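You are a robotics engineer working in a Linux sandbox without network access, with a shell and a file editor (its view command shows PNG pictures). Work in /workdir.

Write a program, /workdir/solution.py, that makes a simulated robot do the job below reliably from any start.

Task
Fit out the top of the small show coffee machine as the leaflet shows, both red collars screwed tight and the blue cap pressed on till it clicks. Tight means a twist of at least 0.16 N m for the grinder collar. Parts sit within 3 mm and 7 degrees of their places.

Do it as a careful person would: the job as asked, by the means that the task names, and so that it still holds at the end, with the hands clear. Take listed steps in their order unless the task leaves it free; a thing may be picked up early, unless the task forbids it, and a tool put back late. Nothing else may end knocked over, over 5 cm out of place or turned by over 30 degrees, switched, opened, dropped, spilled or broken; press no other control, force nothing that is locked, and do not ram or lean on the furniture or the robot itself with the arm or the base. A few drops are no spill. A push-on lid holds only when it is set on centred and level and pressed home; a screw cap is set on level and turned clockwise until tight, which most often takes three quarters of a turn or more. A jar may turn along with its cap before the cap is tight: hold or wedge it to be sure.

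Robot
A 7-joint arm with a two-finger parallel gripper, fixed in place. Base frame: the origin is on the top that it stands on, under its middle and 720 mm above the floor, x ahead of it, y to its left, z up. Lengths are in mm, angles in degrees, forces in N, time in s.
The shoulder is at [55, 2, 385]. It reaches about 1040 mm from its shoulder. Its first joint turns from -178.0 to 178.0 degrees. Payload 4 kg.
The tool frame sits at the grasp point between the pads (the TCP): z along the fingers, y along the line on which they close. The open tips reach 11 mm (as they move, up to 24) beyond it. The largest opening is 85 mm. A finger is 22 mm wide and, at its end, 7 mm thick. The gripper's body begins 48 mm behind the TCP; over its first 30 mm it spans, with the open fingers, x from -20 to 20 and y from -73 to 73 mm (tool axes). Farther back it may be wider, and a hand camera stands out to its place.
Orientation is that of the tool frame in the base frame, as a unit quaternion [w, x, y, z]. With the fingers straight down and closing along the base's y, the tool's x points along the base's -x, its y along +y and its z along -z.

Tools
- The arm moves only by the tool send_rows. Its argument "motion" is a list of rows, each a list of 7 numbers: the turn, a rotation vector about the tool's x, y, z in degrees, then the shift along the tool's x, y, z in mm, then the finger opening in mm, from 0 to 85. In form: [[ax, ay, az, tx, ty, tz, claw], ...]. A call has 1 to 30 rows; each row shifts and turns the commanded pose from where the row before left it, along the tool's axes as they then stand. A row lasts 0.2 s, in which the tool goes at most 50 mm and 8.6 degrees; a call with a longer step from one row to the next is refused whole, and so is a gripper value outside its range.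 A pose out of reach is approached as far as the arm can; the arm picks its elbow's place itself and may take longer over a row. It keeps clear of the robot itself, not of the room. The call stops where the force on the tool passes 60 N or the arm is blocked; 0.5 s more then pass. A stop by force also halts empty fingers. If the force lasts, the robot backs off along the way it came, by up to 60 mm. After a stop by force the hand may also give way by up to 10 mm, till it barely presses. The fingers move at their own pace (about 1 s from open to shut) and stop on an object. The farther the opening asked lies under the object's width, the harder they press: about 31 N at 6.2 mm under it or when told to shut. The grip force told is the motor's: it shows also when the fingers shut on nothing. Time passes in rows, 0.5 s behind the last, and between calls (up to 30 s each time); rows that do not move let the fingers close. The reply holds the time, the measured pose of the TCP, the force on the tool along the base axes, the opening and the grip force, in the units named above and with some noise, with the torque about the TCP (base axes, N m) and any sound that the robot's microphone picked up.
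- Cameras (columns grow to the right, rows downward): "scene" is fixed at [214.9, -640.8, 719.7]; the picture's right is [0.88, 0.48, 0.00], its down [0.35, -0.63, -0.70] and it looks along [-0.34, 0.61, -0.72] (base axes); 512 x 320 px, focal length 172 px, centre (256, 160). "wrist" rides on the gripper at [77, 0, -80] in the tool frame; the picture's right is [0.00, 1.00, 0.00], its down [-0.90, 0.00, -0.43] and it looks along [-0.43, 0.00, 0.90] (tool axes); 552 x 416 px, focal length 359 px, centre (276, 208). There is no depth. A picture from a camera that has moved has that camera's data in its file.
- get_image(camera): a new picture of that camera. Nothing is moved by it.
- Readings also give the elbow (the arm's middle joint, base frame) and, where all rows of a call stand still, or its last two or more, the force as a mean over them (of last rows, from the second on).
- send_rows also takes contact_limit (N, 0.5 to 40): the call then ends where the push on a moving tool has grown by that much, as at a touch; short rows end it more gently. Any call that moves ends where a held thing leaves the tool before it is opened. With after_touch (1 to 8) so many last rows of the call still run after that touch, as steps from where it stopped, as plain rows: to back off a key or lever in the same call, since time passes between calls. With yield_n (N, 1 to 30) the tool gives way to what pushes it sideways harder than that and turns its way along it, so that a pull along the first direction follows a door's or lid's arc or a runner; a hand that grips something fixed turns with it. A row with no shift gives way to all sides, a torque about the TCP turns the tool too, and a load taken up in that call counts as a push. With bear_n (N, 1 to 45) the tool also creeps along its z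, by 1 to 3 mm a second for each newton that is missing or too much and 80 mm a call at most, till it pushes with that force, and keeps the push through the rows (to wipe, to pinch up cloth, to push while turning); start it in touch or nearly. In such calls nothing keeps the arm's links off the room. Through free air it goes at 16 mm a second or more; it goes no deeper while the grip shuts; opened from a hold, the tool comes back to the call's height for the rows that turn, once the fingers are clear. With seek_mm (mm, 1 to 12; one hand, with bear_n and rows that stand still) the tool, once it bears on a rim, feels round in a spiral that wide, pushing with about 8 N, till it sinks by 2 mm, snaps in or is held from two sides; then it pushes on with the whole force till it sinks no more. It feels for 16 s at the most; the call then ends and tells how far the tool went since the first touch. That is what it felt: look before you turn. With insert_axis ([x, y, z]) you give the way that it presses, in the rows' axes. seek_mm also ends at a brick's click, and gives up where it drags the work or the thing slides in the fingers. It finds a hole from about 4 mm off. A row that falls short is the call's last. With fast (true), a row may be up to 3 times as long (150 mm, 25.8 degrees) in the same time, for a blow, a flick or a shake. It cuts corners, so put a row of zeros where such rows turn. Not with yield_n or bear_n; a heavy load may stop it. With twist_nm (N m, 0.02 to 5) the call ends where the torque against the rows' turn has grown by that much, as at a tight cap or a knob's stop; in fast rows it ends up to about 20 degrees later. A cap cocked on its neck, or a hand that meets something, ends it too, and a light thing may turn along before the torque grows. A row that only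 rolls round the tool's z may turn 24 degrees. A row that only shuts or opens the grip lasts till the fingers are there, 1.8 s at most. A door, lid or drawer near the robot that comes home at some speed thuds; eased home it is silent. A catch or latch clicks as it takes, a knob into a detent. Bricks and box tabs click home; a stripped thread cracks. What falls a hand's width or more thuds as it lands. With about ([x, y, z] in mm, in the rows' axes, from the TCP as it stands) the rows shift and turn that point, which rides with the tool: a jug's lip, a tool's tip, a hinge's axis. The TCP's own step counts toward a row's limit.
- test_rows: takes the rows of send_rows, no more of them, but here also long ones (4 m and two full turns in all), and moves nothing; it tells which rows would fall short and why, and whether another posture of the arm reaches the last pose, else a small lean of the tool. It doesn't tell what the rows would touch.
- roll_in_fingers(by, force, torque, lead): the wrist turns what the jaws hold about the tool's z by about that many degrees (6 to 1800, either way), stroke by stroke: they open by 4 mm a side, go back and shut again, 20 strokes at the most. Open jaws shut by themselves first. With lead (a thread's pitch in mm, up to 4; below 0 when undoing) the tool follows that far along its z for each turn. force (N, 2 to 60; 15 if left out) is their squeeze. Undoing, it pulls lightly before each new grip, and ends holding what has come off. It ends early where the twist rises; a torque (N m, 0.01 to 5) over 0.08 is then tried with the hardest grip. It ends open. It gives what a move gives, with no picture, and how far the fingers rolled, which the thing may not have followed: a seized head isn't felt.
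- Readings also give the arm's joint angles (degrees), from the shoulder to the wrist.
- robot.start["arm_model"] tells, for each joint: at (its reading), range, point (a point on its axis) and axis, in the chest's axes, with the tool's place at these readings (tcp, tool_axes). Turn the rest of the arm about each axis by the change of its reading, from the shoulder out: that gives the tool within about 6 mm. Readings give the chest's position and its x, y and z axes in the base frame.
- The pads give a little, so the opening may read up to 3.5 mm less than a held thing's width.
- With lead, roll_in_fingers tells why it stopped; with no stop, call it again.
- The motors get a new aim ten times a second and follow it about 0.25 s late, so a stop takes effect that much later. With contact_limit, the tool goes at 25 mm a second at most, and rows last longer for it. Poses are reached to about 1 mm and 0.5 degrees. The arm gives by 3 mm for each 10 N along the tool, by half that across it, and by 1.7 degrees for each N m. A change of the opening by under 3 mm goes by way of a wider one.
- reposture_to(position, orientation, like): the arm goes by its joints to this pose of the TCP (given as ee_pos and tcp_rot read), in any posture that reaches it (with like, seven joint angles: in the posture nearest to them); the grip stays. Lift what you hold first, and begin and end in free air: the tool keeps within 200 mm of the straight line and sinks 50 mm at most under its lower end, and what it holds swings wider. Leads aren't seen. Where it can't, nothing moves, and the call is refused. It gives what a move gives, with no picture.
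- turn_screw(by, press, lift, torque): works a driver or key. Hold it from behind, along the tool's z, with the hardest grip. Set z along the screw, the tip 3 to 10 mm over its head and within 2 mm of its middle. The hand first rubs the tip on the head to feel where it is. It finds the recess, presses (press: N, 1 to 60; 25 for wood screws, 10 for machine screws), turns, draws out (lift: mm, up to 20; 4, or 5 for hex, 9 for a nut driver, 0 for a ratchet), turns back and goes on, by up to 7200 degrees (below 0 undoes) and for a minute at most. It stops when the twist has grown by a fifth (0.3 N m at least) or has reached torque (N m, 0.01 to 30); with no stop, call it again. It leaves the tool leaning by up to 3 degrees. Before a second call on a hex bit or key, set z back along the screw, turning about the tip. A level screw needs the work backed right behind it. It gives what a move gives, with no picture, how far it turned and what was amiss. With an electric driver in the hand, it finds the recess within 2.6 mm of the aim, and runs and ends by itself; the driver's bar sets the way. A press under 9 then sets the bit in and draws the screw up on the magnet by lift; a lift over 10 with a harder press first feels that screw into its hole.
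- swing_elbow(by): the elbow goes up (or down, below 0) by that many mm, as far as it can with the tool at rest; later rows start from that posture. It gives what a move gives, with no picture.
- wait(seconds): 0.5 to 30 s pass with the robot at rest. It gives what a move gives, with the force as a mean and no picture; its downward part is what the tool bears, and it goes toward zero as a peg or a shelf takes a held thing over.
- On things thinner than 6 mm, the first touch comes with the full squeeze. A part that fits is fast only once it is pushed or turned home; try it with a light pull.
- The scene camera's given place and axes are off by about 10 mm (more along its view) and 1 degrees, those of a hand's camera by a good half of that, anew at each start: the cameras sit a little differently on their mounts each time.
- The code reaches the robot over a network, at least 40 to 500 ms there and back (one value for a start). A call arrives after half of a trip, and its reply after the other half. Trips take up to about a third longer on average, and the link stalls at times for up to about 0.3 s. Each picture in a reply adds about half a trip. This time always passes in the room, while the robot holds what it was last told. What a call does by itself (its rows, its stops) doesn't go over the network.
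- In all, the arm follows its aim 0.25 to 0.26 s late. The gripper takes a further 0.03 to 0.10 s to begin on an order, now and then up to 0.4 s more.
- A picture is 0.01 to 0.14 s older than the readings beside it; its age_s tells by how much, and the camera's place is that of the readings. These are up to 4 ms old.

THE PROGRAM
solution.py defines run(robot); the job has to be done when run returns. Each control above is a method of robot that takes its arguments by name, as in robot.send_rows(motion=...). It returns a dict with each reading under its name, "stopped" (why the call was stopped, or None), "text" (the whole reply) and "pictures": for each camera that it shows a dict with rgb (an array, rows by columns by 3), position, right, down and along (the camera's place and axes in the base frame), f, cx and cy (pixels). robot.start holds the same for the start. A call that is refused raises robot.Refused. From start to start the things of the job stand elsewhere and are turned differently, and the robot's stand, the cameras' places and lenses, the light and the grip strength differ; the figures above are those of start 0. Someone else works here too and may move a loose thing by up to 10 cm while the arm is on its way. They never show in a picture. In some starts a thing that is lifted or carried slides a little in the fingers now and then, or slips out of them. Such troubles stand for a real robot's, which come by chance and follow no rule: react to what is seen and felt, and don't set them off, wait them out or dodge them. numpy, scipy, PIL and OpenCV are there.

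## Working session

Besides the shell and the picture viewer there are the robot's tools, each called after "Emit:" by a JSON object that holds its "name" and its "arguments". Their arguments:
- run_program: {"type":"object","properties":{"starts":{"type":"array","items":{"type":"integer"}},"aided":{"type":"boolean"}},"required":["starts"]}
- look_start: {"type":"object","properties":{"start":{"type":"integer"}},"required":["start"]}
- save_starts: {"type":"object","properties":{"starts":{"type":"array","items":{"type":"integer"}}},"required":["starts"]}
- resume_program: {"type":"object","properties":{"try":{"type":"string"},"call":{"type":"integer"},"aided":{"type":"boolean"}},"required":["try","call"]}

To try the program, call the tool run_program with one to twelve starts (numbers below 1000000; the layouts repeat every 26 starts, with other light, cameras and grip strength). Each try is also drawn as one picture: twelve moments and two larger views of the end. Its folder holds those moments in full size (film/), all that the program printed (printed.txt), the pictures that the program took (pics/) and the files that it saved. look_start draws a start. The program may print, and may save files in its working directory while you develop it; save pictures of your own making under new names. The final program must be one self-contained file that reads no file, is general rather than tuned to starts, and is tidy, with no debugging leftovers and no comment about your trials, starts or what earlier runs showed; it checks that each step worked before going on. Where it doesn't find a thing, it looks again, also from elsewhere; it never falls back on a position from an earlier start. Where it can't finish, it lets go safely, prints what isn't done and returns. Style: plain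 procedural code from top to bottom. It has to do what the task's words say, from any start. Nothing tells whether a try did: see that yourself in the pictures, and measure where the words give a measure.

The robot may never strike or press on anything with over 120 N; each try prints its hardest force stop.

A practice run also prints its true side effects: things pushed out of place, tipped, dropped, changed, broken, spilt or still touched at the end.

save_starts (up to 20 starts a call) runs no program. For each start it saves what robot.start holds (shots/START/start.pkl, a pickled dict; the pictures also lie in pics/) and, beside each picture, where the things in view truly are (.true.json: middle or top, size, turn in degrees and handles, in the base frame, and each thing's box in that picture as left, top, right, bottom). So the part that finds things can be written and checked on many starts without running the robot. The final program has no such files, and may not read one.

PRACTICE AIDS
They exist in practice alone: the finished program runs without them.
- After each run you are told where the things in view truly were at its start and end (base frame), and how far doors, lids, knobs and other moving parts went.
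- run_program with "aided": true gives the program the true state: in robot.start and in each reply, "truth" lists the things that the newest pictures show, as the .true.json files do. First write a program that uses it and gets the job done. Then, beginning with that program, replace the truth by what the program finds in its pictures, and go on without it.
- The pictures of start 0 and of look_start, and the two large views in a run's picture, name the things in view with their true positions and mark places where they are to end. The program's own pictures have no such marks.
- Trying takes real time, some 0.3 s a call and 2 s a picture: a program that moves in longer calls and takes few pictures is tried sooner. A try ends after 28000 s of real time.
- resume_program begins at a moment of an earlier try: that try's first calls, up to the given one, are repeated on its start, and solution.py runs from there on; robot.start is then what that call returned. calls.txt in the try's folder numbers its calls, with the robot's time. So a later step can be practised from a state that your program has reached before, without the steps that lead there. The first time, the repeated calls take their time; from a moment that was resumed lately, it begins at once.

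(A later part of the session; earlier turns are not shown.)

View /workdir/pics/b.png

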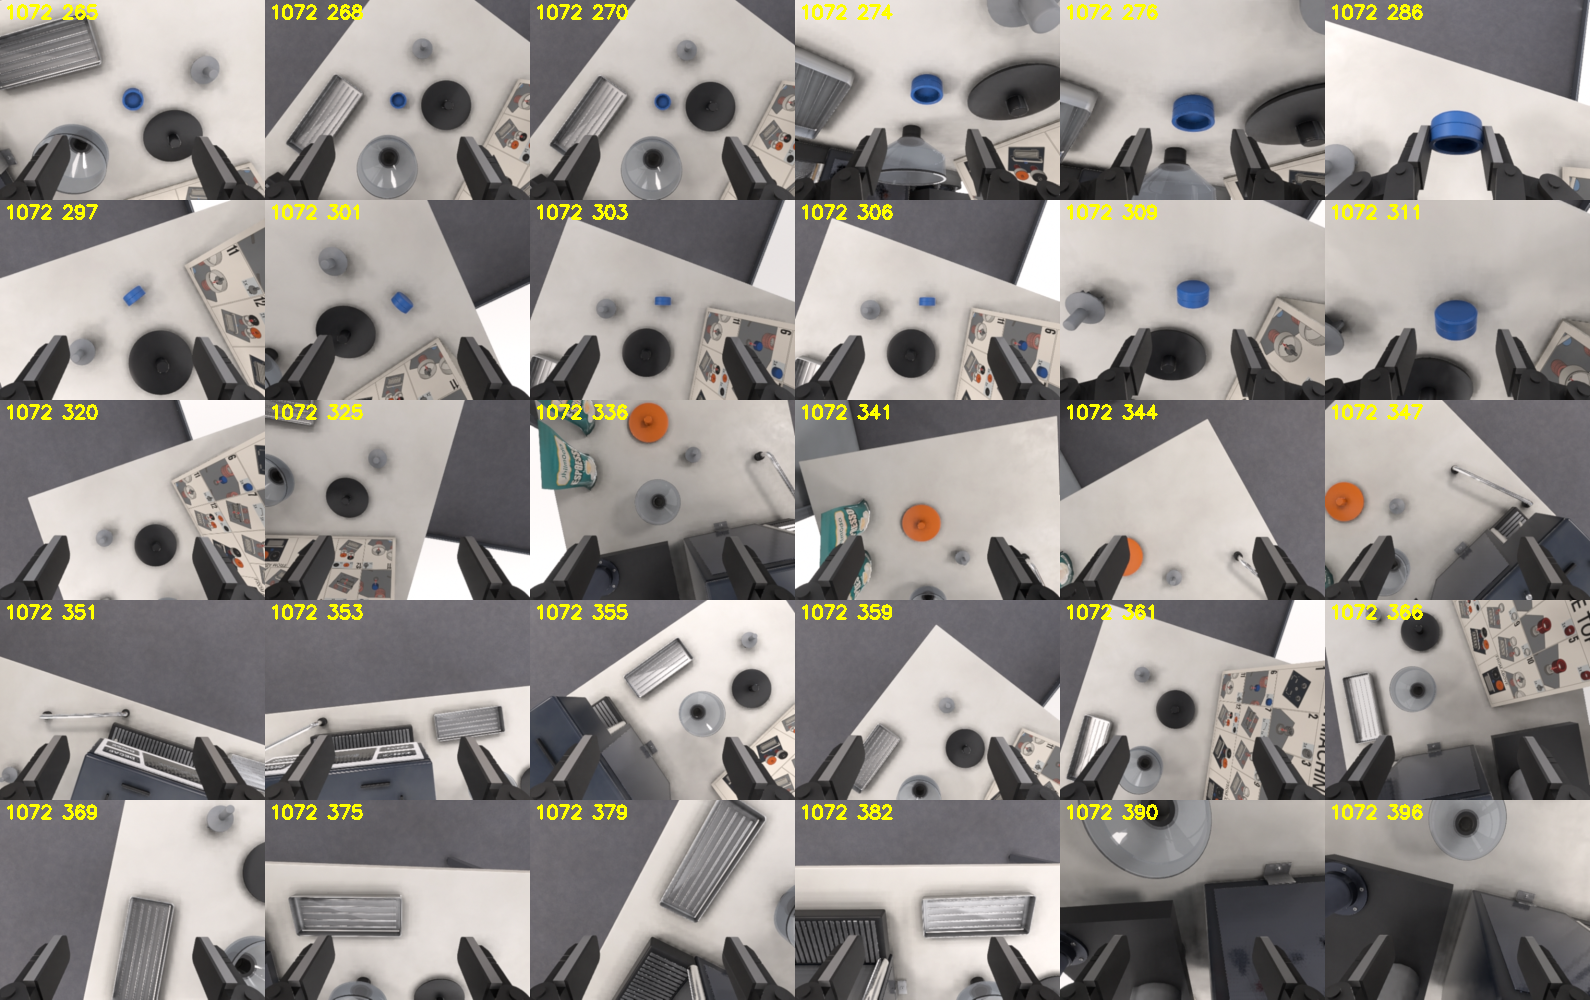

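View /workdir/pics/c.png

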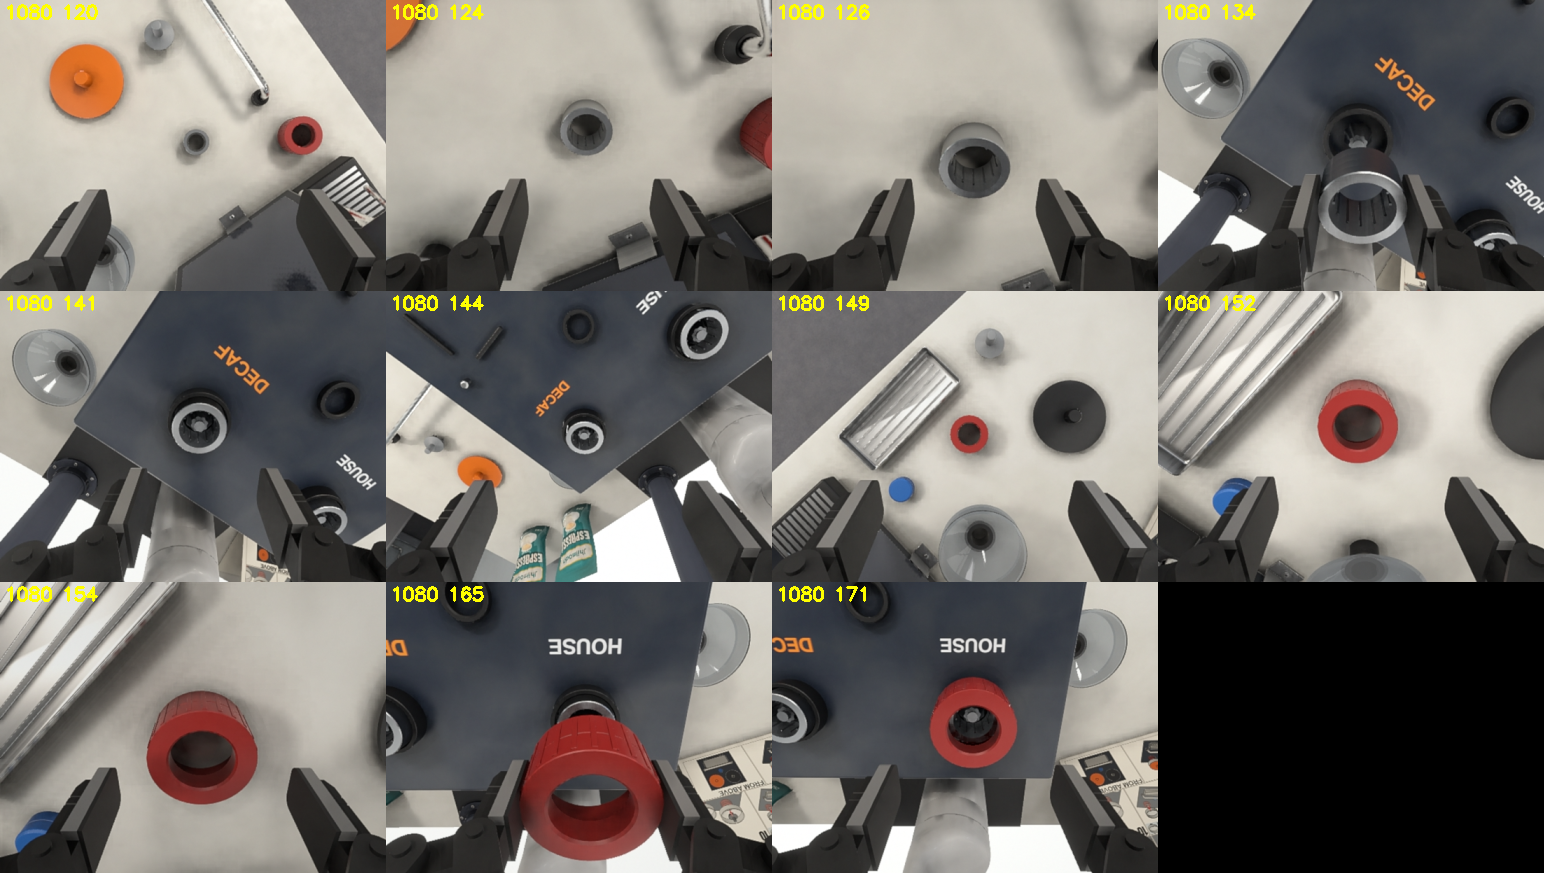

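```bash
cd /workdir && grep -n "^TIGHT" solution.py; for d in runs/054_*; do cmp solution.py $d/solution.py || echo differs $d; done; python3 -m py_compile solution.py && echo compiled; sed -n 1,20p solution.py
```

```text
286:TIGHT = 0.3  # N m
compiled
"""Fits out the top of the show coffee machine in the order of its leaflet.

The hand camera finds the machine by the two words on its top, and the parts by their outlines.
Each part is picked up, measured in the fingers, felt into its seat and looked at there.
A part that has been moved or has slipped is looked for, and stood up again if it has fallen over.

Lengths are in mm and angles in degrees. A pose is a 4 x 4 matrix in the base frame.
A part's own frame has its origin in the middle of its foot and z along its axis.
"""
from contextlib import suppress
from itertools import islice

import cv2
import numpy as np
from scipy.optimize import least_squares
from scipy.spatial.transform import Rotation

# The arm and the hand.
SHOULDER = np.array([60.0, 0.0, 385.0])
UPPER_ARM, FOREARM, HAND, WRIST_OFFSET = 420.8, 314.3, 309.5, 24.6
```

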